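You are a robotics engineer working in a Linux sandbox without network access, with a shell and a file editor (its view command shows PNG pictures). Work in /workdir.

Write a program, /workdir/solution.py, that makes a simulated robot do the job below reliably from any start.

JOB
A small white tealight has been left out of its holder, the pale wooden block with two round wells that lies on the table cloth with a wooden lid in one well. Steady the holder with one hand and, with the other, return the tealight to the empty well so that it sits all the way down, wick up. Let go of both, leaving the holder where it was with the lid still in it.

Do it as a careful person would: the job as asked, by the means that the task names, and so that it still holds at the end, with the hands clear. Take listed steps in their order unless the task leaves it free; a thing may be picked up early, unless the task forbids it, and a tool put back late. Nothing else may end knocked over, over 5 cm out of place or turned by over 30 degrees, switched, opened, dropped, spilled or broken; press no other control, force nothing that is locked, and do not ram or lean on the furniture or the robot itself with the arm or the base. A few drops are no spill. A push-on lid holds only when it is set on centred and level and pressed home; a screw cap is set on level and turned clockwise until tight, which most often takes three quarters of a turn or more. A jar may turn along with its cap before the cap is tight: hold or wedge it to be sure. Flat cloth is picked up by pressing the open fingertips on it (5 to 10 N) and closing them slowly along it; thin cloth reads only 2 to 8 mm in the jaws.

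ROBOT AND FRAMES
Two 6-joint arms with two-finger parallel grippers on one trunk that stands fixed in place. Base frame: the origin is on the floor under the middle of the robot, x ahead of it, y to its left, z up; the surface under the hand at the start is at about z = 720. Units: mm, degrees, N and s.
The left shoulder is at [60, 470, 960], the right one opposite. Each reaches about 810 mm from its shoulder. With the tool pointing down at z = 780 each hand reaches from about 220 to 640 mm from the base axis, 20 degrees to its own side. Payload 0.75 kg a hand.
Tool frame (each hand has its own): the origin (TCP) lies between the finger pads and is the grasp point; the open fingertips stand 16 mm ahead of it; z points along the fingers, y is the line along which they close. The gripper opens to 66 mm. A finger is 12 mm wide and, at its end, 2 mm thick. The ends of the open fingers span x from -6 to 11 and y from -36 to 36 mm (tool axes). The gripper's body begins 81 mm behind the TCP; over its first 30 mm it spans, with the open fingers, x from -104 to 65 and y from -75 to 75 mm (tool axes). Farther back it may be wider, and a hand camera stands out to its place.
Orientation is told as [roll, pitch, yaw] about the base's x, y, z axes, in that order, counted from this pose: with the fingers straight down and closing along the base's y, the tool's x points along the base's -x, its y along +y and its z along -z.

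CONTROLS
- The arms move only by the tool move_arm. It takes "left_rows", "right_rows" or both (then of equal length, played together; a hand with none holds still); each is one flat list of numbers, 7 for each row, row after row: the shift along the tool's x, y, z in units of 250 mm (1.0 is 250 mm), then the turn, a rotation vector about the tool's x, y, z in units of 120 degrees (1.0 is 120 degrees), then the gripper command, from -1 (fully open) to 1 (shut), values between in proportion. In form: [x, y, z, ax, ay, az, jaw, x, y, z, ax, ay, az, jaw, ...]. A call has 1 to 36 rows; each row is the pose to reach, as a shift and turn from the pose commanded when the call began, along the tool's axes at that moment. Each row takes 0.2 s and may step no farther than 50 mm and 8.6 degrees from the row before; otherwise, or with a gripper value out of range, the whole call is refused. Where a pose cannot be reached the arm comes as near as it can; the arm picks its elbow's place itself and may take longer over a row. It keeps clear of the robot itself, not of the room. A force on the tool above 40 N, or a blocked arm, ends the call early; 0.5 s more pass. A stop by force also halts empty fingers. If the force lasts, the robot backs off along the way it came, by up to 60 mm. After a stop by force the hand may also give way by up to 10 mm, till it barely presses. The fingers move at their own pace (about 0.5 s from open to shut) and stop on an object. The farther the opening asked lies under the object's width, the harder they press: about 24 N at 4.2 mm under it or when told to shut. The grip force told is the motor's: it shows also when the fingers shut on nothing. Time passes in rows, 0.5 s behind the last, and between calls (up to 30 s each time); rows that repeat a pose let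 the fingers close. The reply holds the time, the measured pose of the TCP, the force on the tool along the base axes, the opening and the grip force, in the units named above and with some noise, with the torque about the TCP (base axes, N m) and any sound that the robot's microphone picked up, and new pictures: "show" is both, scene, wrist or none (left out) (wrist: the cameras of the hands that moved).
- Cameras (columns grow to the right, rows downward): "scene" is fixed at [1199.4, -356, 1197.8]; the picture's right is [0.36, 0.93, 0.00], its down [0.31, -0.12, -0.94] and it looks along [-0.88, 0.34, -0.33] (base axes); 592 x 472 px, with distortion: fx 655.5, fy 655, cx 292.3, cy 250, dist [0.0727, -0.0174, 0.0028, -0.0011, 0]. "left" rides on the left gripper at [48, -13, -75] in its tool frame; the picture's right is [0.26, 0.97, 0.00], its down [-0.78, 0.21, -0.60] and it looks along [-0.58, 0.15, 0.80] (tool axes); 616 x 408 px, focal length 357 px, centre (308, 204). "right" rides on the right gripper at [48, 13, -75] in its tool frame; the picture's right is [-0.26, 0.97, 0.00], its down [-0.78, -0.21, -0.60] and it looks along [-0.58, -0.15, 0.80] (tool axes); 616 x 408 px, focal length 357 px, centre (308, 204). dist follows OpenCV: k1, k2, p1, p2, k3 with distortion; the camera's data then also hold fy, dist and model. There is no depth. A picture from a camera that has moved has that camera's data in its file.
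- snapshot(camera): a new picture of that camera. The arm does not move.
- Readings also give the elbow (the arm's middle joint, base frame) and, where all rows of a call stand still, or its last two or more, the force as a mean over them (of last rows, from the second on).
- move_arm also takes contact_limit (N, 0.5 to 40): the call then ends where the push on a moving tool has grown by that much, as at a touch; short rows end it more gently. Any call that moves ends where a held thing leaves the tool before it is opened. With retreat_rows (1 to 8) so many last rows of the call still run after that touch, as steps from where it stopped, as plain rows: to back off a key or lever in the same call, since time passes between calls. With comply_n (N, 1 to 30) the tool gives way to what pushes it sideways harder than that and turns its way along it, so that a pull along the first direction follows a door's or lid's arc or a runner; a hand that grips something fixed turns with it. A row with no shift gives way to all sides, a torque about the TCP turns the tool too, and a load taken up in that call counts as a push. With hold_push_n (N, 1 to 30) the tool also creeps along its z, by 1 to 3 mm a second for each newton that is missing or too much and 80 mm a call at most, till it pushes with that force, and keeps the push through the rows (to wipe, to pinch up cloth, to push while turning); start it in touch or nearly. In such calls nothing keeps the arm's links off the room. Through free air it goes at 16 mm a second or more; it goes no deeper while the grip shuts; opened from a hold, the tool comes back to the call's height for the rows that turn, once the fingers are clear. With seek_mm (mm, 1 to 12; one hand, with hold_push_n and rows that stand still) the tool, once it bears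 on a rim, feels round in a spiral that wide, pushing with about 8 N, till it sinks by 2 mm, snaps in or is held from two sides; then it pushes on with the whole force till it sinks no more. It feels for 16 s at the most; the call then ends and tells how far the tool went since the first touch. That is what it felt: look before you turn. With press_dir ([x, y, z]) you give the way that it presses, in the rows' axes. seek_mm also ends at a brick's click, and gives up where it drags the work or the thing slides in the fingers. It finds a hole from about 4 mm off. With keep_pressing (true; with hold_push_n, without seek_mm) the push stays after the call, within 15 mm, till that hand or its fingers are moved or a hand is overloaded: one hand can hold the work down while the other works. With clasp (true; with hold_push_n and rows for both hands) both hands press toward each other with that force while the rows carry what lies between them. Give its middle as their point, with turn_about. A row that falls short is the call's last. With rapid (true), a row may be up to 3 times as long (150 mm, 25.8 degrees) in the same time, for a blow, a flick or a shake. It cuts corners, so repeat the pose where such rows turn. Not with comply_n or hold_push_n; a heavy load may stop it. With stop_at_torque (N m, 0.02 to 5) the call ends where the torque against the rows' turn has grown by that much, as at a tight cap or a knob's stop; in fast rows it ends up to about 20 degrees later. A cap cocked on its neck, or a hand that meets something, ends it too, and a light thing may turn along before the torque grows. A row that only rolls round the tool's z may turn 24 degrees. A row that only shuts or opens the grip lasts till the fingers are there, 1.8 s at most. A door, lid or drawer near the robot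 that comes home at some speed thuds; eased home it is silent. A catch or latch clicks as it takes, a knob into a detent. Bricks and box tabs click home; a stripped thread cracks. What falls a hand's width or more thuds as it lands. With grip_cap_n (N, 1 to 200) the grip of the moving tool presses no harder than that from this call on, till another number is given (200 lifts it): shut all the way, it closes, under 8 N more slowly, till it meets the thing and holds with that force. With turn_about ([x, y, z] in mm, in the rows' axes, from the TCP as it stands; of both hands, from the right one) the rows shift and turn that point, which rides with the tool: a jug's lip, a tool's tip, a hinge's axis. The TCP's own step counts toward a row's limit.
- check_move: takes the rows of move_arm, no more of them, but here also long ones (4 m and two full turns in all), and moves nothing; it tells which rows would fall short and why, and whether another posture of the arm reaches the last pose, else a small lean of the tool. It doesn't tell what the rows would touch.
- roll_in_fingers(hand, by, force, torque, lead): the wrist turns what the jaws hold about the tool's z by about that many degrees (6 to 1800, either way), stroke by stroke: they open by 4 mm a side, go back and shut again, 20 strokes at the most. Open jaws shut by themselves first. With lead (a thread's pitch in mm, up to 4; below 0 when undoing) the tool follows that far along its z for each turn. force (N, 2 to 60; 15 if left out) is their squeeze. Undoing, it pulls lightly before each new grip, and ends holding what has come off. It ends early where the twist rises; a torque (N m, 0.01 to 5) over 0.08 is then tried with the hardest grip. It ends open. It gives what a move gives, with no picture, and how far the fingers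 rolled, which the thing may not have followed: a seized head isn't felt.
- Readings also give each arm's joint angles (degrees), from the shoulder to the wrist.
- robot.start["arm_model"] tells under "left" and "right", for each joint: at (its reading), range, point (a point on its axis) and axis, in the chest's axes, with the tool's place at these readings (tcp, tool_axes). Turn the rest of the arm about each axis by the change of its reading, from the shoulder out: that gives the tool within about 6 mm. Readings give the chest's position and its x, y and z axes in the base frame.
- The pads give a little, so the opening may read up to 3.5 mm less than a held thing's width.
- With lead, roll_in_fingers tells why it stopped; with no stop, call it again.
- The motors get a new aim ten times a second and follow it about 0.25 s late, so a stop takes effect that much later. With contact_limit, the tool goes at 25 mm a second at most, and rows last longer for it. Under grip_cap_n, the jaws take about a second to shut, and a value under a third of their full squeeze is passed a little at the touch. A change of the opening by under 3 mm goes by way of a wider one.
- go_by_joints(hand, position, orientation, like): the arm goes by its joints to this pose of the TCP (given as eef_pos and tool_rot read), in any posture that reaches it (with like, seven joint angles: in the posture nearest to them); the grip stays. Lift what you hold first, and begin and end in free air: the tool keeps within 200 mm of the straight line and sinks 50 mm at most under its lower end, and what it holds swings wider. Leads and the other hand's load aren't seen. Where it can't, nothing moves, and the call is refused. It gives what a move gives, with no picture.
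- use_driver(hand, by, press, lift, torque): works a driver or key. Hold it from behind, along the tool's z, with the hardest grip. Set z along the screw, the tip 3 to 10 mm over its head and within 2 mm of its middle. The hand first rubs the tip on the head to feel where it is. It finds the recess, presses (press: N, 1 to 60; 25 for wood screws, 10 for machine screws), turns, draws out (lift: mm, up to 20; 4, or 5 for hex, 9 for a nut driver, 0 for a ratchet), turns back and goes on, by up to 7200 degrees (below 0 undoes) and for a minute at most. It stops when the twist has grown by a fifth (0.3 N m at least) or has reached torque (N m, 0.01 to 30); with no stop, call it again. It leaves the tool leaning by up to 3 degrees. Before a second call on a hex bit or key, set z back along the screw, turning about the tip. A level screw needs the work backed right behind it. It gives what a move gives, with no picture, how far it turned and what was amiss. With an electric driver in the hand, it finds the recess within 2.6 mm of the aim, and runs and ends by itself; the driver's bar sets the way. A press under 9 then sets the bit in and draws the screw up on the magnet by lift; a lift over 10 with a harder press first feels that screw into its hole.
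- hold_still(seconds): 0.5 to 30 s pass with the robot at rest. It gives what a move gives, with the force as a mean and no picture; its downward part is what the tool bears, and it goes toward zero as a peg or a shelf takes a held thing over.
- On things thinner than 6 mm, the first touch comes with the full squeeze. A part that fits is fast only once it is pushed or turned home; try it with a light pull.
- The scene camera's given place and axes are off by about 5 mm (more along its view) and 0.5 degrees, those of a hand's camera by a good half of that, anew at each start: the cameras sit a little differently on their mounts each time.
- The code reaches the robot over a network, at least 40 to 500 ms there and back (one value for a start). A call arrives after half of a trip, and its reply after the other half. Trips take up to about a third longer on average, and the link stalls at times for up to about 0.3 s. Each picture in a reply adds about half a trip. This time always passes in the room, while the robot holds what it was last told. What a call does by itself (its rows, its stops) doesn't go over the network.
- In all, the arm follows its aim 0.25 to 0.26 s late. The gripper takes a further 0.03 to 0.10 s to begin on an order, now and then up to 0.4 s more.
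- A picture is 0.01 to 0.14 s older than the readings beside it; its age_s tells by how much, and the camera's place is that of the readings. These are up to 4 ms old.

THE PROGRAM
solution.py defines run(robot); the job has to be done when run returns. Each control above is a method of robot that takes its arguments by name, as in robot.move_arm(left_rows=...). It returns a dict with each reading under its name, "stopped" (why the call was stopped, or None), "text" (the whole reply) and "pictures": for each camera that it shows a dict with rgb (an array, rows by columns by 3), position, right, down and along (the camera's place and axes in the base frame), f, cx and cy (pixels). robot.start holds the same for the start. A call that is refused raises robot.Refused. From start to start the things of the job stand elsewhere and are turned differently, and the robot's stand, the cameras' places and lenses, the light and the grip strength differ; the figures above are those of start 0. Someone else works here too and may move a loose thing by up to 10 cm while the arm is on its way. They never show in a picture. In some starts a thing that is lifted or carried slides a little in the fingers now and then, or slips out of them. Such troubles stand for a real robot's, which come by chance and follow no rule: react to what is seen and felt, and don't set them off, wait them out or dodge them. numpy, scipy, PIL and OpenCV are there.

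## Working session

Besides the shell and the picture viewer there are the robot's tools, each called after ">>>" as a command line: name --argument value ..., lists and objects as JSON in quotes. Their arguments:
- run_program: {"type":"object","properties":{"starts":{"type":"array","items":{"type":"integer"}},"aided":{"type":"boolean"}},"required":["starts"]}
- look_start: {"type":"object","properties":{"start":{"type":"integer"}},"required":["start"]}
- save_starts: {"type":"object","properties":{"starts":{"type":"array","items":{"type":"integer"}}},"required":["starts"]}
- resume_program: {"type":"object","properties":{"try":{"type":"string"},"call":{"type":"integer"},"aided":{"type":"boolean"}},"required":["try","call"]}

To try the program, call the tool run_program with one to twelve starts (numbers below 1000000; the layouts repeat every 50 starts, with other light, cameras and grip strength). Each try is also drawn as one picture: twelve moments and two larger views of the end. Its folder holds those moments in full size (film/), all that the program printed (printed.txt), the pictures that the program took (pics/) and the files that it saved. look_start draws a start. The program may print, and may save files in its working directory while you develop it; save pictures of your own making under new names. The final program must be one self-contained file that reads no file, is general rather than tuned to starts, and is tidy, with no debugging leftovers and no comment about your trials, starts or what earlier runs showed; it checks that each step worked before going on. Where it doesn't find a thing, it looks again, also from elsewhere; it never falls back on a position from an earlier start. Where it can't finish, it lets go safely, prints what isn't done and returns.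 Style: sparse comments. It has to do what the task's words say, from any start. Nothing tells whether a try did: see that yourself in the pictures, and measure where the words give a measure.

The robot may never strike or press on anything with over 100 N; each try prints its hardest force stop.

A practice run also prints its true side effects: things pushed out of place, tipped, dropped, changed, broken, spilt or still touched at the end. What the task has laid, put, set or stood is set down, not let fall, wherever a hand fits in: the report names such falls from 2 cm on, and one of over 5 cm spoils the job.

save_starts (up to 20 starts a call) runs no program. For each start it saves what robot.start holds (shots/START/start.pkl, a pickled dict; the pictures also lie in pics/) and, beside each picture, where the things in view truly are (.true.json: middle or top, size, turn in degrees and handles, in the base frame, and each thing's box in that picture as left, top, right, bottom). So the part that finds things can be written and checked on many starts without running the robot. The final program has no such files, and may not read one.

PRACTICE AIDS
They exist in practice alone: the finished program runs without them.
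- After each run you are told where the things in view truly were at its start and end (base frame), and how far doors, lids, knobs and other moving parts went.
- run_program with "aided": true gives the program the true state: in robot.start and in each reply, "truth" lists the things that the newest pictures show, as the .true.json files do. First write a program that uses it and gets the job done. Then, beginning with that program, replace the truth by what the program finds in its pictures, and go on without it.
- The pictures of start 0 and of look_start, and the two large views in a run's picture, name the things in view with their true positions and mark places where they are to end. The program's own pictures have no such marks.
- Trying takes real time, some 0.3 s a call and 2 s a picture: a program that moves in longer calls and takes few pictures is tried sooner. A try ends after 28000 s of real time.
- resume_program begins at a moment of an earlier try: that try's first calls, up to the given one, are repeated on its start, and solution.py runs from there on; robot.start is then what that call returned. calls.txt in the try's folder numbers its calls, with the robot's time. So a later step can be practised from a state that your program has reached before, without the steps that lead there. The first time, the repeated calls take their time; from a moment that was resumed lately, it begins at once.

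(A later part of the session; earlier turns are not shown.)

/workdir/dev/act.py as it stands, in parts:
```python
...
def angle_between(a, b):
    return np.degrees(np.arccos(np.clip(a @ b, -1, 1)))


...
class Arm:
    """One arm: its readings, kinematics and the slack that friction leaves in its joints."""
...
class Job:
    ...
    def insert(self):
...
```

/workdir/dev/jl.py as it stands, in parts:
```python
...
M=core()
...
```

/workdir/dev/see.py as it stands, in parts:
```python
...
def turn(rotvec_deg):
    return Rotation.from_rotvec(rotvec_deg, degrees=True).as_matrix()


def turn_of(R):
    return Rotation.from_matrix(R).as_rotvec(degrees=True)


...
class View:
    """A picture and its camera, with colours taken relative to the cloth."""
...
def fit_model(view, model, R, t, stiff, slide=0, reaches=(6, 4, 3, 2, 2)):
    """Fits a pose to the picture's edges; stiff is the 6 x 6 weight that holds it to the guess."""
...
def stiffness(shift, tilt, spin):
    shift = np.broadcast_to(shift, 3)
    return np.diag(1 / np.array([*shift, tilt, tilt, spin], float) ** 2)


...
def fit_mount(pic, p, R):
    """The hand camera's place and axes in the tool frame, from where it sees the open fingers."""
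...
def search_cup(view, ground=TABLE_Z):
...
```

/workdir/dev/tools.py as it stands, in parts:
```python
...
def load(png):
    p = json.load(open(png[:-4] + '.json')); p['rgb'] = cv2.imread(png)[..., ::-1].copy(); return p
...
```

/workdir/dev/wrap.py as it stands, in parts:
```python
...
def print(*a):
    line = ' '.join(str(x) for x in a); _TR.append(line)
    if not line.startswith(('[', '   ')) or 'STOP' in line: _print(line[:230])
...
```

>>> run_program --starts '[212,213,214,215,216,217,218,219,62,64,65,66]'

```text
start 212: the program ran to its end; ended at 88 s after 36 calls; force stops 0; side effects: none; picture: runs/019_start212/film.png
truly, at the start (base frame, mm): wooden holder block middle [420.0, -50.0, 736.0], turned -90.0 degrees; tealight middle [535.0, 46.0, 728.0], turned 174.0 degrees; block top [420.0, -29.0, 735.0], turned -90.0 degrees; round wooden lid middle [420.0, -72.0, 740.0], turned -90.0 degrees; felt waxing block middle [600.0, 180.0, 735.0], turned -98.0 degrees; beeswax block middle [650.0, -230.0, 732.0], turned -78.0 degrees; foil wrapping sheet middle [410.0, -450.0, 721.0], its own corners [[338.0, -355.0, 721.0], [324.0, -534.0, 720.0], [484.0, -545.0, 720.0], [495.0, -367.0, 721.0]], 100% lying open; sanding block middle [670.0, -100.0, 735.0], turned -15.0 degrees
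truly, at the end (base frame, mm): wooden holder block middle [422.0, -50.0, 736.0], turned -88.0 degrees; tealight middle [422.0, -29.0, 743.0], turned 160.0 degrees; block top [421.0, -28.0, 735.0], turned -88.0 degrees; round wooden lid middle [423.0, -72.0, 740.0], turned -89.0 degrees; felt waxing block middle [600.0, 180.0, 735.0], turned -98.0 degrees; beeswax block middle [650.0, -230.0, 732.0], turned -78.0 degrees; foil wrapping sheet middle [410.0, -450.0, 721.0], its own corners [[338.0, -355.0, 721.0], [324.0, -534.0, 720.0], [484.0, -545.0, 720.0], [495.0, -367.0, 721.0]], 100% lying open; sanding block middle [670.0, -100.0, 735.0], turned -15.0 degrees
The tealight sits in its well.

start 213: the program ran to its end; ended at 210 s after 85 calls; force stops 0; side effects: none; picture: runs/019_start213/film.png
truly, at the start (base frame, mm): wooden holder block middle [470.0, -50.0, 736.0], turned -90.0 degrees; tealight middle [567.0, 49.0, 728.0], turned 108.0 degrees; block top [470.0, -29.0, 735.0], turned -90.0 degrees; round wooden lid middle [470.0, -72.0, 740.0], turned -90.0 degrees; beeswax block middle [700.0, -230.0, 732.0], turned -78.0 degrees; foil wrapping sheet middle [460.0, -450.0, 721.0], its own corners [[388.0, -355.0, 721.0], [374.0, -534.0, 720.0], [534.0, -545.0, 720.0], [545.0, -367.0, 721.0]], 100% lying open; sanding block middle [720.0, -100.0, 735.0], turned -15.0 degrees; felt waxing block middle [650.0, 180.0, 735.0], turned -98.0 degrees
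truly, at the end (base frame, mm): wooden holder block middle [468.0, -50.0, 736.0], turned -90.0 degrees; tealight middle [468.0, -28.0, 743.0], turned 121.0 degrees; block top [468.0, -28.0, 735.0], turned -90.0 degrees; round wooden lid middle [469.0, -71.0, 740.0], turned -90.0 degrees; beeswax block middle [700.0, -230.0, 732.0], turned -78.0 degrees; foil wrapping sheet middle [460.0, -450.0, 721.0], its own corners [[388.0, -355.0, 721.0], [374.0, -534.0, 720.0], [534.0, -545.0, 720.0], [545.0, -367.0, 721.0]], 100% lying open; sanding block middle [720.0, -100.0, 735.0], turned -15.0 degrees
truly, parts that move: inspection lamp switch slides from 0 (shut) to 2 (open) mm: -0 at the start, -0 to -0 on the way, -0 at the end
Looking again: the tealight is no longer where it was
The tealight sits in its well.

start 214: the program ran to its end; ended at 91 s after 37 calls; force stops 0; side effects: none; picture: runs/019_start214/film.png
truly, at the start (base frame, mm): wooden holder block middle [420.0, -100.0, 736.0], turned -90.0 degrees; tealight middle [525.0, 100.0, 728.0], turned 4.0 degrees; block top [420.0, -79.0, 735.0], turned -90.0 degrees; felt waxing block middle [600.0, 130.0, 735.0], turned -98.0 degrees; round wooden lid middle [420.0, -122.0, 740.0], turned -90.0 degrees; sanding block middle [670.0, -150.0, 735.0], turned -15.0 degrees
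truly, at the end (base frame, mm): wooden holder block middle [420.0, -100.0, 736.0], turned -90.0 degrees; tealight middle [420.0, -79.0, 743.0], turned -13.0 degrees; block top [420.0, -79.0, 735.0], turned -90.0 degrees; felt waxing block middle [600.0, 130.0, 735.0], turned -98.0 degrees; round wooden lid middle [420.0, -121.0, 740.0], turned -90.0 degrees; sanding block middle [670.0, -150.0, 735.0], turned -15.0 degrees
The tealight sits in its well.

start 215: the program ran to its end; ended at 98 s after 40 calls; force stops 0; side effects: none; picture: runs/019_start215/film.png
truly, at the start (base frame, mm): wooden holder block middle [470.0, -50.0, 736.0], turned -90.0 degrees; tealight middle [494.0, 85.0, 728.0], turned -35.0 degrees; block top [470.0, -29.0, 735.0], turned -90.0 degrees; round wooden lid middle [470.0, -72.0, 740.0], turned -90.0 degrees; foil wrapping sheet middle [460.0, -450.0, 721.0], its own corners [[388.0, -355.0, 721.0], [374.0, -534.0, 720.0], [534.0, -545.0, 720.0], [545.0, -367.0, 721.0]], 100% lying open; beeswax block middle [700.0, -230.0, 732.0], turned -78.0 degrees; sanding block middle [720.0, -100.0, 735.0], turned -15.0 degrees; felt waxing block middle [650.0, 180.0, 735.0], turned -98.0 degrees
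truly, at the end (base frame, mm): wooden holder block middle [471.0, -50.0, 736.0], turned -89.0 degrees; tealight middle [471.0, -28.0, 743.0], turned -42.0 degrees; block top [470.0, -29.0, 735.0], turned -89.0 degrees; round wooden lid middle [472.0, -72.0, 740.0], turned -89.0 degrees; foil wrapping sheet middle [460.0, -450.0, 721.0], its own corners [[388.0, -355.0, 721.0], [374.0, -534.0, 720.0], [534.0, -545.0, 720.0], [545.0, -367.0, 721.0]], 100% lying open; beeswax block middle [700.0, -230.0, 732.0], turned -78.0 degrees; sanding block middle [720.0, -100.0, 735.0], turned -15.0 degrees; felt waxing block middle [650.0, 180.0, 735.0], turned -98.0 degrees
The tealight sits in its well.

start 216: the program ran to its end; ended at 140 s after 52 calls; force stops 0; side effects: none; picture: runs/019_start216/film.png
truly, at the start (base frame, mm): wooden holder block middle [420.0, -50.0, 736.0], turned -90.0 degrees; tealight middle [346.0, -13.0, 728.0], turned -155.0 degrees; block top [420.0, -29.0, 735.0], turned -90.0 degrees; round wooden lid middle [420.0, -72.0, 740.0], turned -90.0 degrees; beeswax block middle [650.0, -230.0, 732.0], turned -78.0 degrees; foil wrapping sheet middle [410.0, -450.0, 721.0], its own corners [[338.0, -355.0, 721.0], [324.0, -534.0, 720.0], [484.0, -545.0, 720.0], [495.0, -367.0, 721.0]], 100% lying open; felt waxing block middle [600.0, 180.0, 735.0], turned -98.0 degrees; sanding block middle [670.0, -100.0, 735.0], turned -15.0 degrees
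truly, at the end (base frame, mm): wooden holder block middle [420.0, -49.0, 736.0], turned -90.0 degrees; tealight middle [421.0, -27.0, 743.0], turned -147.0 degrees; block top [420.0, -27.0, 735.0], turned -90.0 degrees; round wooden lid middle [421.0, -70.0, 740.0], turned -90.0 degrees; foil wrapping sheet middle [410.0, -450.0, 721.0], its own corners [[338.0, -355.0, 721.0], [324.0, -534.0, 720.0], [484.0, -545.0, 720.0], [495.0, -367.0, 721.0]], 100% lying open; beeswax block middle [650.0, -230.0, 732.0], turned -78.0 degrees; sanding block middle [670.0, -100.0, 735.0], turned -15.0 degrees
Looking again: the tealight has shifted too far in the fingers
The tealight sits in its well.

start 217: the program ran to its end; ended at 107 s after 42 calls; force stops 0; side effects: none; picture: runs/019_start217/film.png
truly, at the start (base frame, mm): wooden holder block middle [470.0, -100.0, 736.0], turned -90.0 degrees; tealight middle [536.0, 82.0, 728.0], turned 117.0 degrees; block top [470.0, -79.0, 735.0], turned -90.0 degrees; round wooden lid middle [470.0, -122.0, 740.0], turned -90.0 degrees; felt waxing block middle [650.0, 130.0, 735.0], turned -98.0 degrees
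truly, at the end (base frame, mm): wooden holder block middle [470.0, -100.0, 736.0], turned -89.0 degrees; tealight middle [469.0, -78.0, 743.0], turned 100.0 degrees; block top [469.0, -78.0, 735.0], turned -89.0 degrees; round wooden lid middle [471.0, -121.0, 740.0], turned -89.0 degrees; felt waxing block middle [650.0, 130.0, 735.0], turned -98.0 degrees
Looking again: the tealight is no longer where it was
The tealight sits in its well.

start 218: the program ran to its end; ended at 89 s after 37 calls; force stops 0; side effects: none; picture: runs/019_start218/film.png
truly, at the start (base frame, mm): wooden holder block middle [420.0, -50.0, 736.0], turned -90.0 degrees; tealight middle [495.0, 132.0, 728.0], turned -109.0 degrees; block top [420.0, -29.0, 735.0], turned -90.0 degrees; round wooden lid middle [420.0, -72.0, 740.0], turned -90.0 degrees; felt waxing block middle [600.0, 180.0, 735.0], turned -98.0 degrees; sanding block middle [670.0, -100.0, 735.0], turned -15.0 degrees; beeswax block middle [650.0, -230.0, 732.0], turned -78.0 degrees; foil wrapping sheet middle [410.0, -450.0, 721.0], its own corners [[338.0, -355.0, 721.0], [324.0, -534.0, 720.0], [484.0, -545.0, 720.0], [495.0, -367.0, 721.0]], 100% lying open
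truly, at the end (base frame, mm): wooden holder block middle [421.0, -49.0, 736.0], turned -88.0 degrees; tealight middle [421.0, -28.0, 743.0], turned -123.0 degrees; block top [420.0, -28.0, 735.0], turned -88.0 degrees; round wooden lid middle [422.0, -71.0, 740.0], turned -89.0 degrees; felt waxing block middle [600.0, 180.0, 735.0], turned -98.0 degrees; sanding block middle [670.0, -100.0, 735.0], turned -15.0 degrees; beeswax block middle [650.0, -230.0, 732.0], turned -78.0 degrees; foil wrapping sheet middle [410.0, -450.0, 721.0], its own corners [[338.0, -355.0, 721.0], [324.0, -534.0, 720.0], [484.0, -545.0, 720.0], [495.0, -367.0, 721.0]], 100% lying open
The tealight sits in its well.

start 219: the program ran to its end; ended at 110 s after 45 calls; force stops 0; side effects: none; picture: runs/019_start219/film.png
truly, at the start (base frame, mm): wooden holder block middle [370.0, 0.0, 736.0], turned -90.0 degrees; tealight middle [339.0, 164.0, 728.0], turned 113.0 degrees; block top [370.0, 21.0, 735.0], turned -90.0 degrees; round wooden lid middle [370.0, -22.0, 740.0], turned -90.0 degrees; felt waxing block middle [550.0, 230.0, 735.0], turned -98.0 degrees; sanding block middle [620.0, -50.0, 735.0], turned -15.0 degrees; beeswax block middle [600.0, -180.0, 732.0], turned -78.0 degrees; foil wrapping sheet middle [360.0, -400.0, 721.0], its own corners [[288.0, -305.0, 721.0], [274.0, -484.0, 720.0], [434.0, -495.0, 720.0], [445.0, -317.0, 721.0]], 100% lying open
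truly, at the end (base frame, mm): wooden holder block middle [372.0, -1.0, 736.0], turned -89.0 degrees; tealight middle [372.0, 21.0, 743.0], turned 102.0 degrees; block top [371.0, 21.0, 735.0], turned -89.0 degrees; round wooden lid middle [373.0, -22.0, 740.0], turned -90.0 degrees; felt waxing block middle [550.0, 230.0, 735.0], turned -98.0 degrees; sanding block middle [620.0, -50.0, 735.0], turned -15.0 degrees; beeswax block middle [600.0, -180.0, 732.0], turned -78.0 degrees; foil wrapping sheet middle [360.0, -400.0, 721.0], its own corners [[288.0, -305.0, 721.0], [274.0, -484.0, 720.0], [434.0, -495.0, 720.0], [445.0, -317.0, 721.0]], 100% lying open
The tealight sits in its well.

start 62: the program ran to its end; ended at 104 s after 46 calls; force stops 0; side effects: none; picture: runs/019_start62/film.png
truly, at the start (base frame, mm): wooden holder block middle [420.0, -50.0, 736.0], turned -90.0 degrees; tealight middle [535.0, 46.0, 728.0], turned 174.0 degrees; block top [420.0, -29.0, 735.0], turned -90.0 degrees; round wooden lid middle [420.0, -72.0, 740.0], turned -90.0 degrees; felt waxing block middle [600.0, 180.0, 735.0], turned -98.0 degrees; sanding block middle [670.0, -100.0, 735.0], turned -15.0 degrees
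truly, at the end (base frame, mm): wooden holder block middle [420.0, -48.0, 736.0], turned -89.0 degrees; tealight middle [419.0, -26.0, 743.0], turned 161.0 degrees; block top [420.0, -27.0, 735.0], turned -89.0 degrees; round wooden lid middle [421.0, -70.0, 740.0], turned -89.0 degrees; felt waxing block middle [600.0, 180.0, 735.0], turned -98.0 degrees; sanding block middle [670.0, -100.0, 735.0], turned -15.0 degrees
Looking again: the tealight is no longer where it was
The tealight sits in its well.

start 64: the program ran to its end; ended at 91 s after 37 calls; force stops 0; side effects: none; picture: runs/019_start64/film.png
truly, at the start (base frame, mm): wooden holder block middle [420.0, -100.0, 736.0], turned -90.0 degrees; tealight middle [525.0, 100.0, 728.0], turned 4.0 degrees; block top [420.0, -79.0, 735.0], turned -90.0 degrees; round wooden lid middle [420.0, -122.0, 740.0], turned -90.0 degrees; felt waxing block middle [600.0, 130.0, 735.0], turned -98.0 degrees; beeswax block middle [650.0, -280.0, 732.0], turned -78.0 degrees; sanding block middle [670.0, -150.0, 735.0], turned -15.0 degrees; foil wrapping sheet middle [410.0, -500.0, 721.0], its own corners [[338.0, -405.0, 721.0], [324.0, -584.0, 720.0], [484.0, -595.0, 720.0], [495.0, -417.0, 721.0]], 100% lying open
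truly, at the end (base frame, mm): wooden holder block middle [421.0, -100.0, 736.0], turned -90.0 degrees; tealight middle [421.0, -78.0, 743.0], turned -14.0 degrees; block top [421.0, -78.0, 735.0], turned -90.0 degrees; round wooden lid middle [420.0, -121.0, 740.0], turned -90.0 degrees; beeswax block middle [650.0, -280.0, 732.0], turned -78.0 degrees; felt waxing block middle [600.0, 130.0, 735.0], turned -98.0 degrees; sanding block middle [670.0, -150.0, 735.0], turned -15.0 degrees; foil wrapping sheet middle [410.0, -500.0, 721.0], its own corners [[338.0, -405.0, 721.0], [324.0, -584.0, 720.0], [484.0, -595.0, 720.0], [495.0, -417.0, 721.0]], 100% lying open
truly, parts that move: inspection lamp switch slides from 0 (shut) to 2 (open) mm: -0 at the start, -0 to -0 on the way, -0 at the end
The tealight sits in its well.

start 65: the program ran to its end; ended at 98 s after 37 calls; force stops 0; side effects: none; picture: runs/019_start65/film.png
truly, at the start (base frame, mm): wooden holder block middle [470.0, -50.0, 736.0], turned -90.0 degrees; tealight middle [494.0, 85.0, 728.0], turned -35.0 degrees; block top [470.0, -29.0, 735.0], turned -90.0 degrees; round wooden lid middle [470.0, -72.0, 740.0], turned -90.0 degrees; foil wrapping sheet middle [460.0, -450.0, 721.0], its own corners [[388.0, -355.0, 721.0], [374.0, -534.0, 720.0], [534.0, -545.0, 720.0], [545.0, -367.0, 721.0]], 100% lying open; beeswax block middle [700.0, -230.0, 732.0], turned -78.0 degrees; sanding block middle [720.0, -100.0, 735.0], turned -15.0 degrees; felt waxing block middle [650.0, 180.0, 735.0], turned -98.0 degrees
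truly, at the end (base frame, mm): wooden holder block middle [470.0, -50.0, 736.0], turned -90.0 degrees; tealight middle [470.0, -29.0, 743.0], turned -44.0 degrees; block top [470.0, -28.0, 735.0], turned -90.0 degrees; round wooden lid middle [470.0, -71.0, 740.0], turned -89.0 degrees; foil wrapping sheet middle [460.0, -450.0, 721.0], its own corners [[388.0, -355.0, 721.0], [374.0, -534.0, 720.0], [534.0, -545.0, 720.0], [545.0, -367.0, 721.0]], 100% lying open; beeswax block middle [700.0, -230.0, 732.0], turned -78.0 degrees; sanding block middle [720.0, -100.0, 735.0], turned -15.0 degrees
The tealight sits in its well.

start 66: the program ran to its end; ended at 139 s after 52 calls; force stops 0; side effects: none; picture: runs/019_start66/film.png
truly, at the start (base frame, mm): wooden holder block middle [420.0, -50.0, 736.0], turned -90.0 degrees; tealight middle [346.0, -13.0, 728.0], turned -154.0 degrees; block top [420.0, -29.0, 735.0], turned -90.0 degrees; round wooden lid middle [420.0, -72.0, 740.0], turned -90.0 degrees; felt waxing block middle [600.0, 180.0, 735.0], turned -98.0 degrees; foil wrapping sheet middle [410.0, -450.0, 721.0], its own corners [[338.0, -355.0, 721.0], [324.0, -534.0, 720.0], [484.0, -545.0, 720.0], [495.0, -367.0, 721.0]], 100% lying open; beeswax block middle [650.0, -230.0, 732.0], turned -78.0 degrees; sanding block middle [670.0, -100.0, 735.0], turned -15.0 degrees
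truly, at the end (base frame, mm): wooden holder block middle [419.0, -49.0, 736.0], turned -90.0 degrees; tealight middle [419.0, -28.0, 743.0], turned -148.0 degrees; block top [419.0, -27.0, 735.0], turned -90.0 degrees; round wooden lid middle [419.0, -70.0, 740.0], turned -90.0 degrees; felt waxing block middle [600.0, 180.0, 735.0], turned -98.0 degrees; foil wrapping sheet middle [410.0, -450.0, 721.0], its own corners [[338.0, -355.0, 721.0], [324.0, -534.0, 720.0], [484.0, -545.0, 720.0], [495.0, -367.0, 721.0]], 100% lying open; beeswax block middle [650.0, -230.0, 732.0], turned -78.0 degrees; sanding block middle [670.0, -100.0, 735.0], turned -15.0 degrees
Looking again: the tealight has shifted too far in the fingers
The tealight sits in its well.
```

```bash
cd /workdir && cp solution.py dev/sol_019.py && cat dev/see.py dev/act.py | cmp - solution.py && cat runs/019_start216/calls.txt | cut -c1-150 | head -60; ls runs/019_start216 runs/019_start216/pics | head -80
```

```text
1 0.4 s snapshot
2 6.9 s move_arm
3 10.1 s move_arm
4 12.8 s move_arm
5 15.4 s move_arm
6 17.7 s move_arm
7 22.1 s move_arm
8 25.0 s move_arm
9 28.4 s move_arm
10 31.7 s move_arm
11 34.5 s move_arm
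12 37.1 s move_arm
13 39.2 s move_arm
14 41.5 s move_arm
15 44.7 s move_arm
16 46.5 s move_arm
17 48.9 s move_arm
18 51.7 s move_arm
19 54.1 s move_arm
20 55.7 s move_arm
21 59.1 s move_arm
22 60.7 s move_arm
23 62.8 s move_arm
24 65.7 s move_arm
25 69.2 s move_arm
26 72.4 s move_arm
27 75.2 s move_arm
28 77.6 s move_arm
29 79.8 s move_arm
30 82.0 s move_arm
31 85.2 s move_arm
32 88.7 s move_arm
33 91.1 s move_arm
34 93.3 s move_arm
35 95.3 s move_arm
36 97.6 s move_arm
37 99.8 s move_arm
38 101.7 s move_arm
39 104.3 s move_arm
40 105.8 s move_arm
41 108.2 s move_arm
42 110.8 s move_arm
43 112.7 s move_arm
44 115.7 s move_arm
45 118.6 s move_arm
46 120.2 s move_arm
47 122.5 s move_arm
48 124.9 s move_arm
49 126.8 s move_arm
50 129.1 s move_arm
51 133.6 s move_arm
52 139.6 s move_arm
runs/019_start216:
calls.txt
film
film.png
pics
printed.txt
solution.py

runs/019_start216/pics:
000_left.json
000_left.png
000_right.json
000_right.png
000_scene.json
000_scene.png
001_scene.json
001_scene.png
002_right.json
002_right.png
004_right.json
004_right.png
005_right.json
005_right.png
007_right.json
007_right.png
009_left.json
009_left.png
011_left.json
011_left.png
012_left.json
012_left.png
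014_left.json
014_left.png
015_left.json
015_left.png
017_left.json
017_left.png
018_left.json
018_left.png
019_left.json
019_left.png
021_left.json
021_left.png
033_left.json
033_left.png
035_left.json
035_left.png
036_left.json
036_left.png
038_left.json
038_left.png
039_left.json
039_left.png
041_left.json
041_left.png
042_left.json
042_left.png
043_left.json
043_left.png
045_left.json
045_left.png
046_left.json
046_left.png
048_left.json
048_left.png
049_left.json
049_left.png
050_left.json
050_left.png
052_left.json
052_left.png
058_left.json
058_left.png
066_left.json
066_left.png
```

View /workdir/runs/019_start216/film.png

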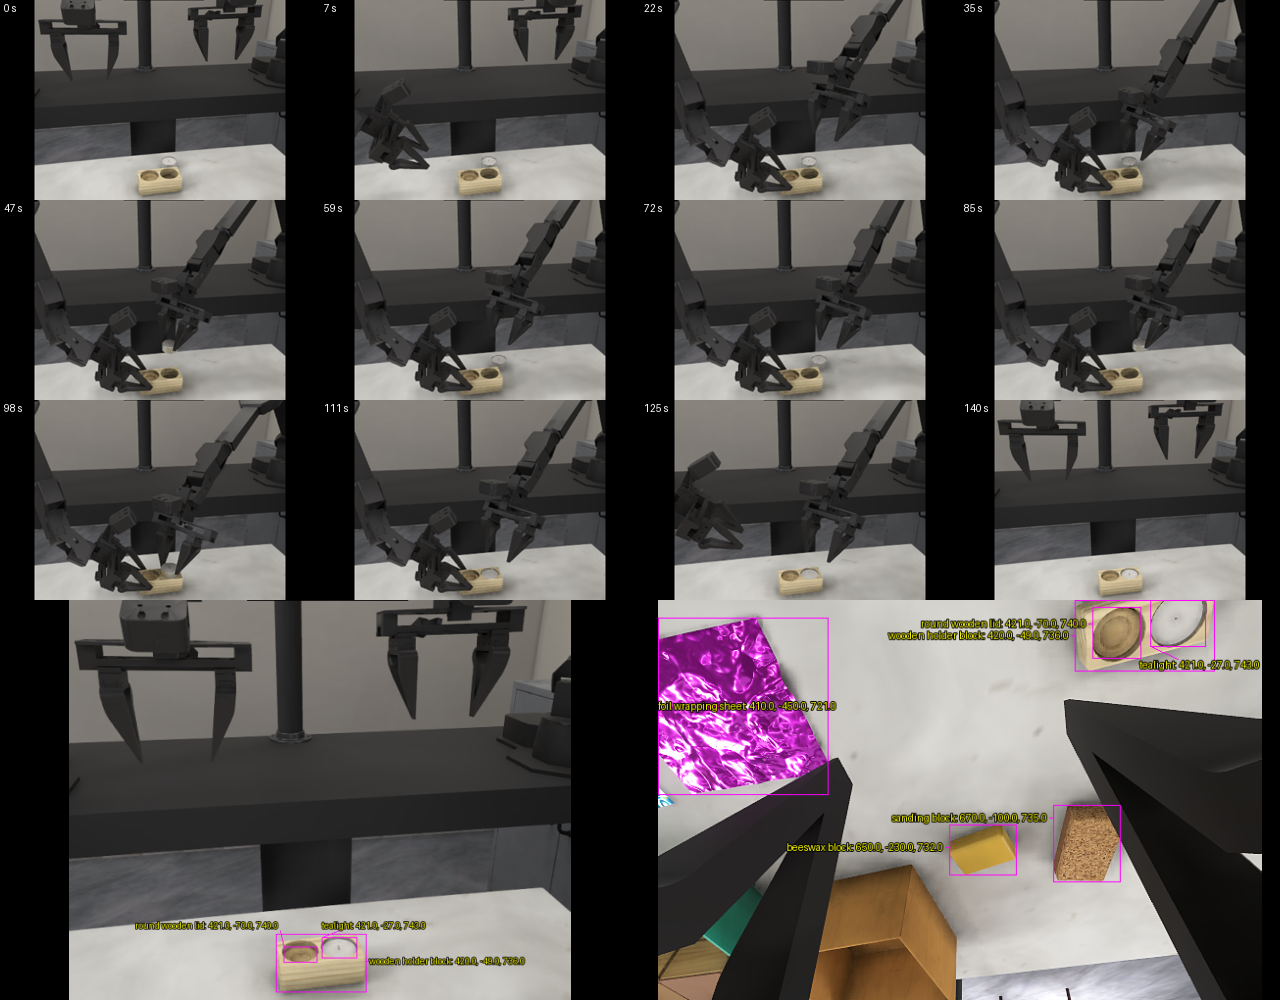

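```bash
cd /workdir && python3 - <<'EOF'
from PIL import Image, ImageDraw
import glob,os
rows=[]
for run in ('019_start216','019_start66'):
    fs=[f for f in sorted(glob.glob(f'runs/{run}/pics/0*_left.png')) if 17<=int(os.path.basename(f)[:3])<=24]
    print(run,[os.path.basename(f) for f in fs])
    rows.append(fs[-3:])
W,H=616,408
im=Image.new('RGB',(3*W,2*H))
for j,r in enumerate(rows):
    for i,f in enumerate(r):
        p=Image.open(f).convert('RGB').resize((W,H)); ImageDraw.Draw(p).text((5,5),f[5:],fill=(255,0,0)); im.paste(p,(i*W,j*H))
im.save('/tmp/a.png')
EOF
```

```text
019_start216 ['017_left.png', '018_left.png', '019_left.png', '021_left.png']
019_start66 ['017_left.png', '018_left.png', '020_left.png', '021_left.png', '022_left.png']
```

View /tmp/a.png

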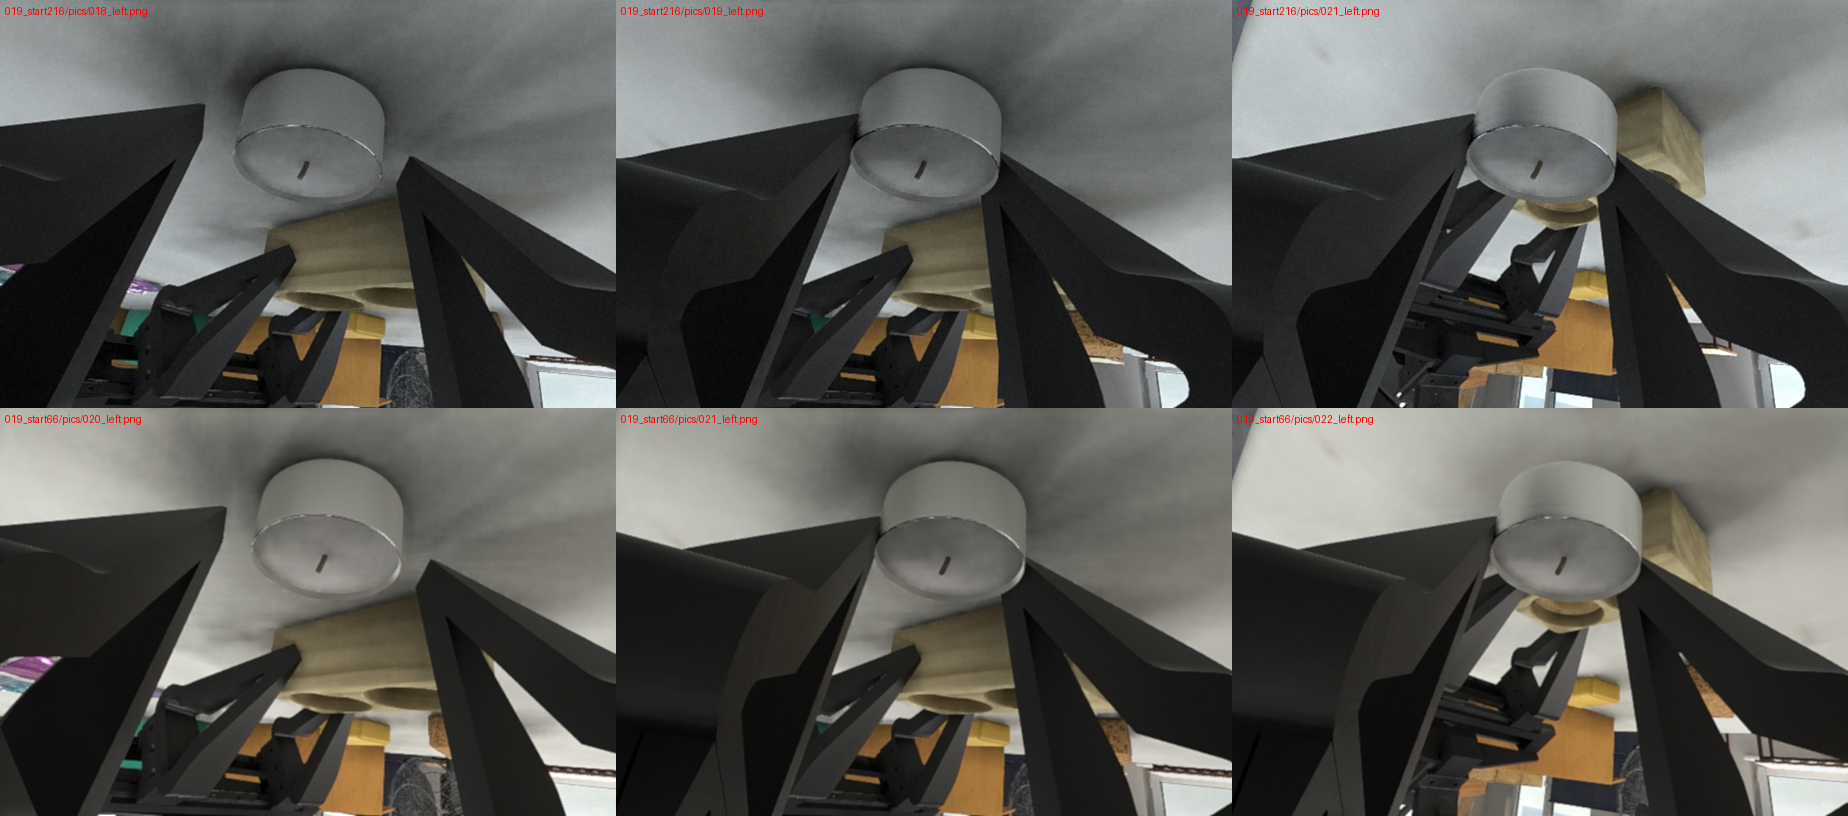

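```bash
cd /workdir && cat dev/see.py dev/act.py dev/wrap.py > solution.py
```

```text
(no output)
```

>>> run_program --starts '[216,66]' --aided true

```text
start 216: the program ran to its end; ended at 127 s after 46 calls; force stops 0; side effects: none; picture: runs/020_start216/film.png
truly, at the start (base frame, mm): wooden holder block middle [420.0, -50.0, 736.0], turned -90.0 degrees; tealight middle [346.0, -13.0, 728.0], turned -155.0 degrees; block top [420.0, -29.0, 735.0], turned -90.0 degrees; round wooden lid middle [420.0, -72.0, 740.0], turned -90.0 degrees; beeswax block middle [650.0, -230.0, 732.0], turned -78.0 degrees; foil wrapping sheet middle [410.0, -450.0, 721.0], its own corners [[338.0, -355.0, 721.0], [324.0, -534.0, 720.0], [484.0, -545.0, 720.0], [495.0, -367.0, 721.0]], 100% lying open; felt waxing block middle [600.0, 180.0, 735.0], turned -98.0 degrees; sanding block middle [670.0, -100.0, 735.0], turned -15.0 degrees
truly, at the end (base frame, mm): wooden holder block middle [422.0, -48.0, 736.0], turned -89.0 degrees; tealight middle [421.0, -26.0, 743.0], turned -144.0 degrees; block top [422.0, -26.0, 735.0], turned -89.0 degrees; round wooden lid middle [423.0, -69.0, 740.0], turned -89.0 degrees; foil wrapping sheet middle [410.0, -450.0, 721.0], its own corners [[338.0, -355.0, 721.0], [324.0, -534.0, 720.0], [484.0, -545.0, 720.0], [495.0, -367.0, 721.0]], 100% lying open; beeswax block middle [650.0, -230.0, 732.0], turned -78.0 degrees; sanding block middle [670.0, -100.0, 735.0], turned -15.0 degrees
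The tealight sits in its well.

start 66: the program ran to its end; ended at 103 s after 39 calls; force stops 0; side effects: none; picture: runs/020_start66/film.png
truly, at the start (base frame, mm): wooden holder block middle [420.0, -50.0, 736.0], turned -90.0 degrees; tealight middle [346.0, -13.0, 728.0], turned -154.0 degrees; block top [420.0, -29.0, 735.0], turned -90.0 degrees; round wooden lid middle [420.0, -72.0, 740.0], turned -90.0 degrees; felt waxing block middle [600.0, 180.0, 735.0], turned -98.0 degrees; foil wrapping sheet middle [410.0, -450.0, 721.0], its own corners [[338.0, -355.0, 721.0], [324.0, -534.0, 720.0], [484.0, -545.0, 720.0], [495.0, -367.0, 721.0]], 100% lying open; beeswax block middle [650.0, -230.0, 732.0], turned -78.0 degrees; sanding block middle [670.0, -100.0, 735.0], turned -15.0 degrees
truly, at the end (base frame, mm): wooden holder block middle [420.0, -50.0, 736.0], turned -90.0 degrees; tealight middle [420.0, -29.0, 743.0], turned -147.0 degrees; block top [420.0, -29.0, 735.0], turned -90.0 degrees; round wooden lid middle [420.0, -71.0, 740.0], turned -90.0 degrees; felt waxing block middle [600.0, 180.0, 735.0], turned -98.0 degrees; foil wrapping sheet middle [410.0, -450.0, 721.0], its own corners [[338.0, -355.0, 721.0], [324.0, -534.0, 720.0], [484.0, -545.0, 720.0], [495.0, -367.0, 721.0]], 100% lying open; beeswax block middle [650.0, -230.0, 732.0], turned -78.0 degrees; sanding block middle [670.0, -100.0, 735.0], turned -15.0 degrees
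The tealight sits in its well.
```

```bash
cd /workdir && for s in 216 66; do echo == $s; grep -E "plan_grip|sight_cup|close_in|see_in_hand|Looking|truth|inspect" runs/020_start$s/trace.txt | cut -c1-170 | head -24; done
```

```text
== 216
      truth 1 [('woo', [420.0, -50.0, 736.0], 0), ('tea', [346.0, -13.0, 728.0], 0)]
[5] close_in [428.6 -48.8 759.4] ax [ 0.3 -1.9] 0.97/1.00
      truth 6 [('woo', [420.0, -50.0, 737.0], 0), ('tea', [346.0, -13.0, 728.0], 0)]
      truth 8 [('woo', [421.0, -50.0, 737.0], 0), ('tea', [313.0, -100.0, 728.0], 0)]
[8] inspect_holder [433.2 -37.6 748.1] ax [4.1 0.4] 0.96/0.91
      truth 9 [('woo', [421.0, -49.0, 737.0], 0), ('tea', [313.0, -100.0, 728.0], 0)]
      truth 10 [('woo', [421.0, -49.0, 736.0], 0), ('tea', [313.0, -100.0, 728.0], 0)]
[13] sight_cup [325.7 -87.6 731.3] ax [ 3.6 -0.1] 0.94/1.00
[13] plan_grip (0.0, 'left', True, (31, 0, 58))
[17] close_in [324.9 -89.3 734.2] ax [ 3.7 -0.1] 0.85/0.91
      truth 18 [('woo', [421.0, -49.0, 736.0], 0), ('tea', [312.0, -101.0, 729.0], 0)]
[18] see_in_hand [ 1.2  0.6 10. ] ax [-29.3  -0.4] 0.00/0.00 sup 0.88 w 36.5
      truth 19 [('woo', [421.0, -49.0, 736.0], 0), ('tea', [314.0, -99.0, 776.0], 1)]
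[19] see_in_hand [ 0.8  0.5 10.5] ax [-28.7  -0. ] 0.00/0.00 sup 0.87 w 36.5
      truth 20 [('woo', [421.0, -49.0, 736.0], 0), ('tea', [415.0, 57.0, 775.0], 1)]
      truth 21 [('woo', [421.0, -49.0, 736.0], 0), ('tea', [415.0, 58.0, 776.0], 1)]
      truth 22 [('woo', [421.0, -49.0, 736.0], 0), ('tea', [416.0, 58.0, 776.0], 1)]
      truth 23 [('woo', [421.0, -49.0, 736.0], 0), ('tea', [416.0, 58.0, 777.0], 1)]
[24] close_in [429.4 -48.2 759.7] ax [ 0.3 -2.6] 0.99/1.00
      truth 25 [('woo', [422.0, -48.0, 737.0], 0), ('tea', [416.0, 58.0, 778.0], 1)]
      truth 26 [('woo', [422.0, -48.0, 737.0], 1), ('tea', [423.0, -17.0, 773.0], 2)]
[26] see_in_hand [ 1.3  0.4 11.3] ax [-28.5  -1.9] 0.00/0.00 sup 0.95 w 36.7
      truth 27 [('woo', [422.0, -48.0, 737.0], 1), ('tea', [421.0, -21.0, 771.0], 1)]
[27] see_in_hand [ 1.1  0.6 11.4] ax [-28.5  -1.8] 0.00/0.00 sup 0.94 w 36.7
== 66
      truth 1 [('woo', [420.0, -50.0, 736.0], 0), ('tea', [346.0, -13.0, 728.0], 0)]
[5] close_in [427.1 -48.6 760. ] ax [ 0.3 -1.8] 0.97/0.97
      truth 6 [('woo', [420.0, -50.0, 737.0], 0), ('tea', [346.0, -13.0, 728.0], 0)]
      truth 8 [('woo', [419.0, -50.0, 737.0], 0), ('tea', [346.0, -13.0, 728.0], 0)]
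[8] inspect_holder [431.4 -39.3 748.2] ax [3.9 0.6] 0.97/0.83
[9] sight_cup [357.6   2.4 730.6] ax [2.6 0.1] 0.90/1.00
[9] plan_grip (0.0, 'left', True, (31, 0, 58))
[13] close_in [359.3  -2.9 731.3] ax [ 4.8 -0.5] 0.71/0.97
[14] see_in_hand [4.  0.3 7.4] ax [-27.7  -1.2] 0.00/0.00 sup 0.86 w 36.5
      truth 15 [('woo', [419.0, -50.0, 737.0], 0), ('tea', [346.0, -12.0, 776.0], 1)]
[15] see_in_hand [ 4.2 -0.   6.7] ax [-27.7  -1.1] 0.00/0.00 sup 0.76 w 36.5
      truth 16 [('woo', [419.0, -50.0, 737.0], 0), ('tea', [421.0, -19.0, 774.0], 1)]
[16] see_in_hand [ 4.3 -0.2  7.2] ax [-27.8  -0.8] 0.00/0.00 sup 0.91 w 36.5
      truth 17 [('woo', [419.0, -50.0, 737.0], 0), ('tea', [420.0, -24.0, 770.0], 1)]
[17] see_in_hand [ 4.1 -0.2  7.3] ax [-27.8  -0.8] 0.00/0.00 sup 0.91 w 36.5
      truth 18 [('woo', [419.0, -50.0, 737.0], 0), ('tea', [419.0, -26.0, 766.0], 1)]
[18] see_in_hand [3.9 0.2 7. ] ax [-27.8  -0.7] 0.00/0.00 sup 0.92 w 36.5
      truth 19 [('woo', [419.0, -50.0, 737.0], 0), ('tea', [418.0, -28.0, 763.0], 1)]
[19] see_in_hand [3.8 0.1 7.1] ax [-27.9  -0.7] 0.00/0.00 sup 0.93 w 36.5
      truth 20 [('woo', [420.0, -50.0, 737.0], 0), ('tea', [420.0, -28.0, 764.0], 1)]
[20] see_in_hand [ 4.4 -0.2  7.4] ax [-27.8  -0.7] 0.00/0.00 sup 0.89 w 36.5
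      truth 21 [('woo', [420.0, -50.0, 737.0], 0), ('tea', [418.0, -29.0, 763.0], 1)]
[21] see_in_hand [ 4.2 -0.1  7.3] ax [-27.9  -0.7] 0.00/0.00 sup 0.89 w 36.5
      truth 22 [('woo', [420.0, -50.0, 737.0], 0), ('tea', [420.0, -27.0, 764.0], 1)]
```

```bash
cd /workdir && cat dev/jl.py dev/pic.py | head -70; cat runs/019_start216/pics/018_left.json; grep -E "go left|search_holder" runs/020_start66/trace.txt | head -12
```

```text
import sys; sys.path.insert(0,'dev'); sys.path.insert(0,'.')
from tools import *
import importlib.util
def core():
    src=open('dev/see.py').read()+open('dev/act.py').read(); import types; m=types.ModuleType('core'); exec(src,m.__dict__); return m
M=core()
def joint_log(run,name):
    st,log=pickle.load(open(run+'/log.pkl','rb')); A=M.Arm(name,st); p,R=A.p.copy(),A.R.copy(); out=[]; q0=A.q.copy()
    for n,(fn,kw,r) in enumerate(log,1):
        if name+'_eef_pos' not in r: continue
        moved=name+'_rows' in kw
        if moved:
            row=np.array(kw[name+'_rows'][-7:]); p,R=p+R@row[:3]*250,R@M.turn(row[3:6]*120)
        A.read(r); d=np.r_[p-A.p,M.turn_of(R@A.R.T)]
        e=np.linalg.solve(A.jacobian(A.q),d); e=np.linalg.solve(A.jacobian(A.q+e/2),d)
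        tau=A.jacobian(A.q).T@np.r_[np.array(r[name+'_contact_force'])*1e-3,np.radians(r[name+'_ft_torque'])]*57.3
        out.append(dict(n=n,moved=moved,q=A.q.copy(),dq=A.q-q0,e=e,d=d,tau=tau,F=np.array(r[name+'_contact_force']),stopped=r['stopped'],p=A.p.copy())); q0=A.q.copy()
    return out
if __name__=='__main__':
    np.set_printoptions(precision=2,suppress=True,linewidth=220,formatter={'float':lambda x:f'{x:6.2f}'})
    for o in joint_log(sys.argv[1],sys.argv[2]):
        if o['moved'] and int(sys.argv[3])<=o['n']<=int(sys.argv[4]): print(f"{o['n']:3d}",'dq',o['dq'],'e',o['e'],'tau',o['tau'])
import sys; sys.path.insert(0,'dev')
from jl import *
_C={}
def call_pic(run,n,cam):
    if run not in _C: _C[run]=(pickle.load(open(run+'/log.pkl','rb')),{f:json.load(open(f[:-4]+'.json')) for f in sorted(glob.glob(run+'/pics/*.png'))})
    (st,log),J=_C[run]
    if n==0: return load(f'{run}/pics/000_{cam}.png')
    k=sum(cam in r['pictures'] for _,_,r in log[:n]); assert cam in log[n-1][2]['pictures']
    fs=[f for f in J if f.endswith(cam+'.png')]; p=load(fs[k]); p['file']=fs[k]; return p
def mount(run,cam):
    call_pic(run,0,cam); st=_C[run][0][0]; A=M.Arm(cam,st); return M.fit_mount(call_pic(run,0,cam),A.p,A.R)[:2]
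def view(run,n,cam='left'): return M.View(call_pic(run,n,cam),None if cam=='scene' else mount(run,cam))
def overlay(run,n,cam,fits,zoom=1):
    p=call_pic(run,n,cam); V=view(run,n,cam); im=cv2.resize(np.ascontiguousarray(p['rgb'][...,::-1]),None,fx=zoom,fy=zoom,interpolation=cv2.INTER_CUBIC)
    for model,f in fits:
        E=model(f.R.T@(V.C-f.t)); P,uv,nn=M.place_edges(V,E,f.R,f.t)
        for u,s in zip(uv,V.sees(uv)): cv2.circle(im,tuple(np.round((u+.5)*zoom*8-4).astype(int)),8,(0,255,0) if s else (255,0,0),-1,cv2.LINE_AA,3)
    cv2.putText(im,f'{run[5:]} {n}',(4,14),0,.5,(255,0,255),1)
    return im
if __name__=='__main__':
    ims=[]
    for a in sys.argv[2:]:
        n,_,cam=a.partition(':'); im=overlay(sys.argv[1],int(n),cam or 'left',[]); ims.append(cv2.copyMakeBorder(im,0,max(0,480-im.shape[0]),0,max(0,640-im.shape[1]),0)[:480,:640])
    mont(ims,2)
{"position": [301.4, 53.1, 785.2], "right": [0.6095, 0.7743, -0.1703], "down": [0.4552, -0.166, 0.8748], "along": [0.6492, -0.6107, -0.4537], "f": 356.6, "cx": 308.0, "cy": 204.0, "age_s": 0.036}[1] search_holder [419.3 -52.  749.6] ax [0.1 0.1] 1.00/0.95
[2] search_holder [427.  -46.6 760.9] ax [ 0.4 -1.4] 0.99/0.97
[7] go left [385.9  29.7 835.7] miss [-2.2  4.2 -6.9] [ 1.3  0.6 -0. ] q5 23
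[7] search_holder [431.2 -38.1 745.5] ax [3.7 0.6] 0.97/0.94
[8] go left [410.6   8.5 791.4] miss [ 2.3 -2.4  2.8] [-0.6 -0.2 -0.2] q5 21
[9] go left [312.   43.9 811.1] miss [ 0.6 -0.2 -1.1] [-0.  -0.3  0.2] q5 12
[10] go left [338.6  31.7 783.2] miss [-0.7 -0.9  1.2] [-0.2 -0.2 -0.3] q5 13
[11] go left [349.6  13.4 762.4] miss [ 0.3 -0.1 -0.4] [0.1 0.1 0.2] q5 14
[12] go left [357.1   2.7 746.4] miss [ 0.9  1.2 -1.1] [0.1 0.2 0.1] q5 15
[13] go left [357.6  -0.  741.3] miss [-1.4 -0.9  0.8] [-0.  -0.3 -0. ] q5 17
[15] go left [357.2  -1.3 792.4] miss [-0.8  0.4 -2.3] [0.4 0.3 0.2] q5 23
[16] go left [431.2  -8.3 787.8] miss [-0.7 -0.1  0.1] [-0.2  0.  -0.1] q5 32
```

```bash
cd /workdir && cat > dev/t10.py <<'EOF'
import sys; sys.path.insert(0,'dev')
from pic import *
np.set_printoptions(precision=1,suppress=True,linewidth=200)
def camR(p): return M.Rotation.from_matrix(np.array([p['right'],p['down'],p['along']],float).T).as_matrix()
for s,ns in ((216,(12,14,15,17,18,19,21)),(66,None)):
    run=f'runs/019_start{s}'; st=pickle.load(open(f'runs/020_start{s}/log.pkl','rb'))[0]; A=M.Arm('left',st)
    p0=load(run+'/pics/000_left.png'); Rc=A.R.T@camR(p0); tc=A.R.T@(np.array(p0['position'])-A.p)
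    mt=M.fit_mount(p0,A.p,A.R); print(s,'mount',mt[0],M.turn_of(mt[1]),mt[2]); mt=mt[:2]
    fs=[f for f in sorted(glob.glob(run+'/pics/*_left.png')) if 9<=int(f.split('/')[-1][:3])<=22]
    fit=None
    for f in fs[2:]:
        p=load(f); V=M.View(p,mt); R=camR(p)@Rc.T; P=np.array(p['position'])-R@tc
        if fit is None: fit=M.search_cup(V)
        else: fit=M.fit_model(V,M.cup_edges,fit.R,fit.t if f!=fs[-1] else P+R@ih,M.stiffness(5,1,20) if f not in fs[-2:] else M.stiffness(3,3,20),slide=20 if f not in fs[-2:] else 8)
        ax=R.T@fit.R[:,2]; ih=(fit.t-P)@R
        print(f[-12:],'t',fit.t,'ax',fit.R[:2,2]*57.3,f'sup {fit.support:.2f}','| in hand',ih,f'tilt {np.degrees(np.arctan2(-ax[0],-ax[2])):.1f} side {ax[1]:.2f} below {(M.TIP-ih)@ax+16:.1f}', 'tool tilt',round(M.angle_between(R[:,2],-M.UP),1))
        alts=[M.fit_model(V,M.cup_edges,M.turn(d*R[:,1])@fit.R,fit.t,M.stiffness(6,8,20),slide=8) for d in (-8,-4,0,4,8)]
        print('      free:',[(round(float(np.degrees(np.arctan2(-(R.T@a.R[:,2])[0],-(R.T@a.R[:,2])[2]))),1),round(float(a.support),2)) for a in alts])
EOF
python3 dev/t10.py
```

```text
216 mount [ 1.5 -1.8  0.9] [-0.   0.1 -0.2] 0.9722222222222222
012_left.png t [357.2   3.  729. ] ax [3.  0.3] sup 0.90 | in hand [ -8.1  22.7 100.1] tilt 32.4 side 0.05 below 76.7 tool tilt 31.2
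      free: [(32.4, 0.91), (32.4, 0.91), (32.5, 0.91), (32.5, 0.9), (32.6, 0.9)]
014_left.png t [357.8   0.5 731.6] ax [3.3 0.7] sup 0.92 | in hand [-6.5 -0.  61.8] tilt 31.1 side 0.00 below 47.3 tool tilt 29.9
      free: [(31.0, 0.91), (31.1, 0.92), (31.1, 0.92), (31.2, 0.92), (31.2, 0.93)]
015_left.png t [360.2  -2.7 729.2] ax [ 4.7 -0. ] sup 0.76 | in hand [-1.  -1.2 37.2] tilt 32.2 side 0.01 below 28.7 tool tilt 29.5
      free: [(31.1, 0.64), (32.3, 0.75), (32.3, 0.74), (32.4, 0.75), (32.4, 0.74)]
017_left.png t [359.3  -3.3 730.8] ax [ 4.7 -0.9] sup 0.67 | in hand [ 1.9 -1.3 16.4] tilt 31.6 side -0.02 below 12.7 tool tilt 28.2
      free: [(31.6, 0.62), (32.3, 0.62), (32.4, 0.64), (31.7, 0.66), (31.7, 0.66)]
018_left.png t [359.6  -2.8 731.1] ax [ 5.1 -0.9] sup 0.67 | in hand [1.4 0.5 9.2] tilt 31.4 side 0.00 below 6.3 tool tilt 27.7
      free: [(28.7, 0.8), (28.7, 0.81), (31.4, 0.67), (31.5, 0.69), (31.5, 0.67)]
019_left.png t [359.3  -2.5 731. ] ax [ 4.6 -1.2] sup 0.79 | in hand [1.6 0.7 9.3] tilt 31.2 side -0.00 below 6.6 tool tilt 27.5
      free: [(28.6, 0.9), (28.6, 0.9), (31.2, 0.79), (31.2, 0.79), (32.5, 0.61)]
021_left.png t [359.   -1.6 779. ] ax [ 5.  -1.1] sup 0.73 | in hand [1.7 0.7 9.2] tilt 31.2 side 0.00 below 6.4 tool tilt 27.5
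      free: [(28.7, 0.77), (28.7, 0.75), (31.3, 0.71), (31.3, 0.71), (31.3, 0.73)]
66 mount [-4.5  0.6  1.8] [ 0.2  0.1 -0.1] 1.0Traceback (most recent call last):
  File "/workdir/dev/t10.py", line 15, in <module>
    ax=R.T@fit.R[:,2]; ih=(fit.t-P)@R
           ^^^^^
AttributeError: 'NoneType' object has no attribute 'R'
```

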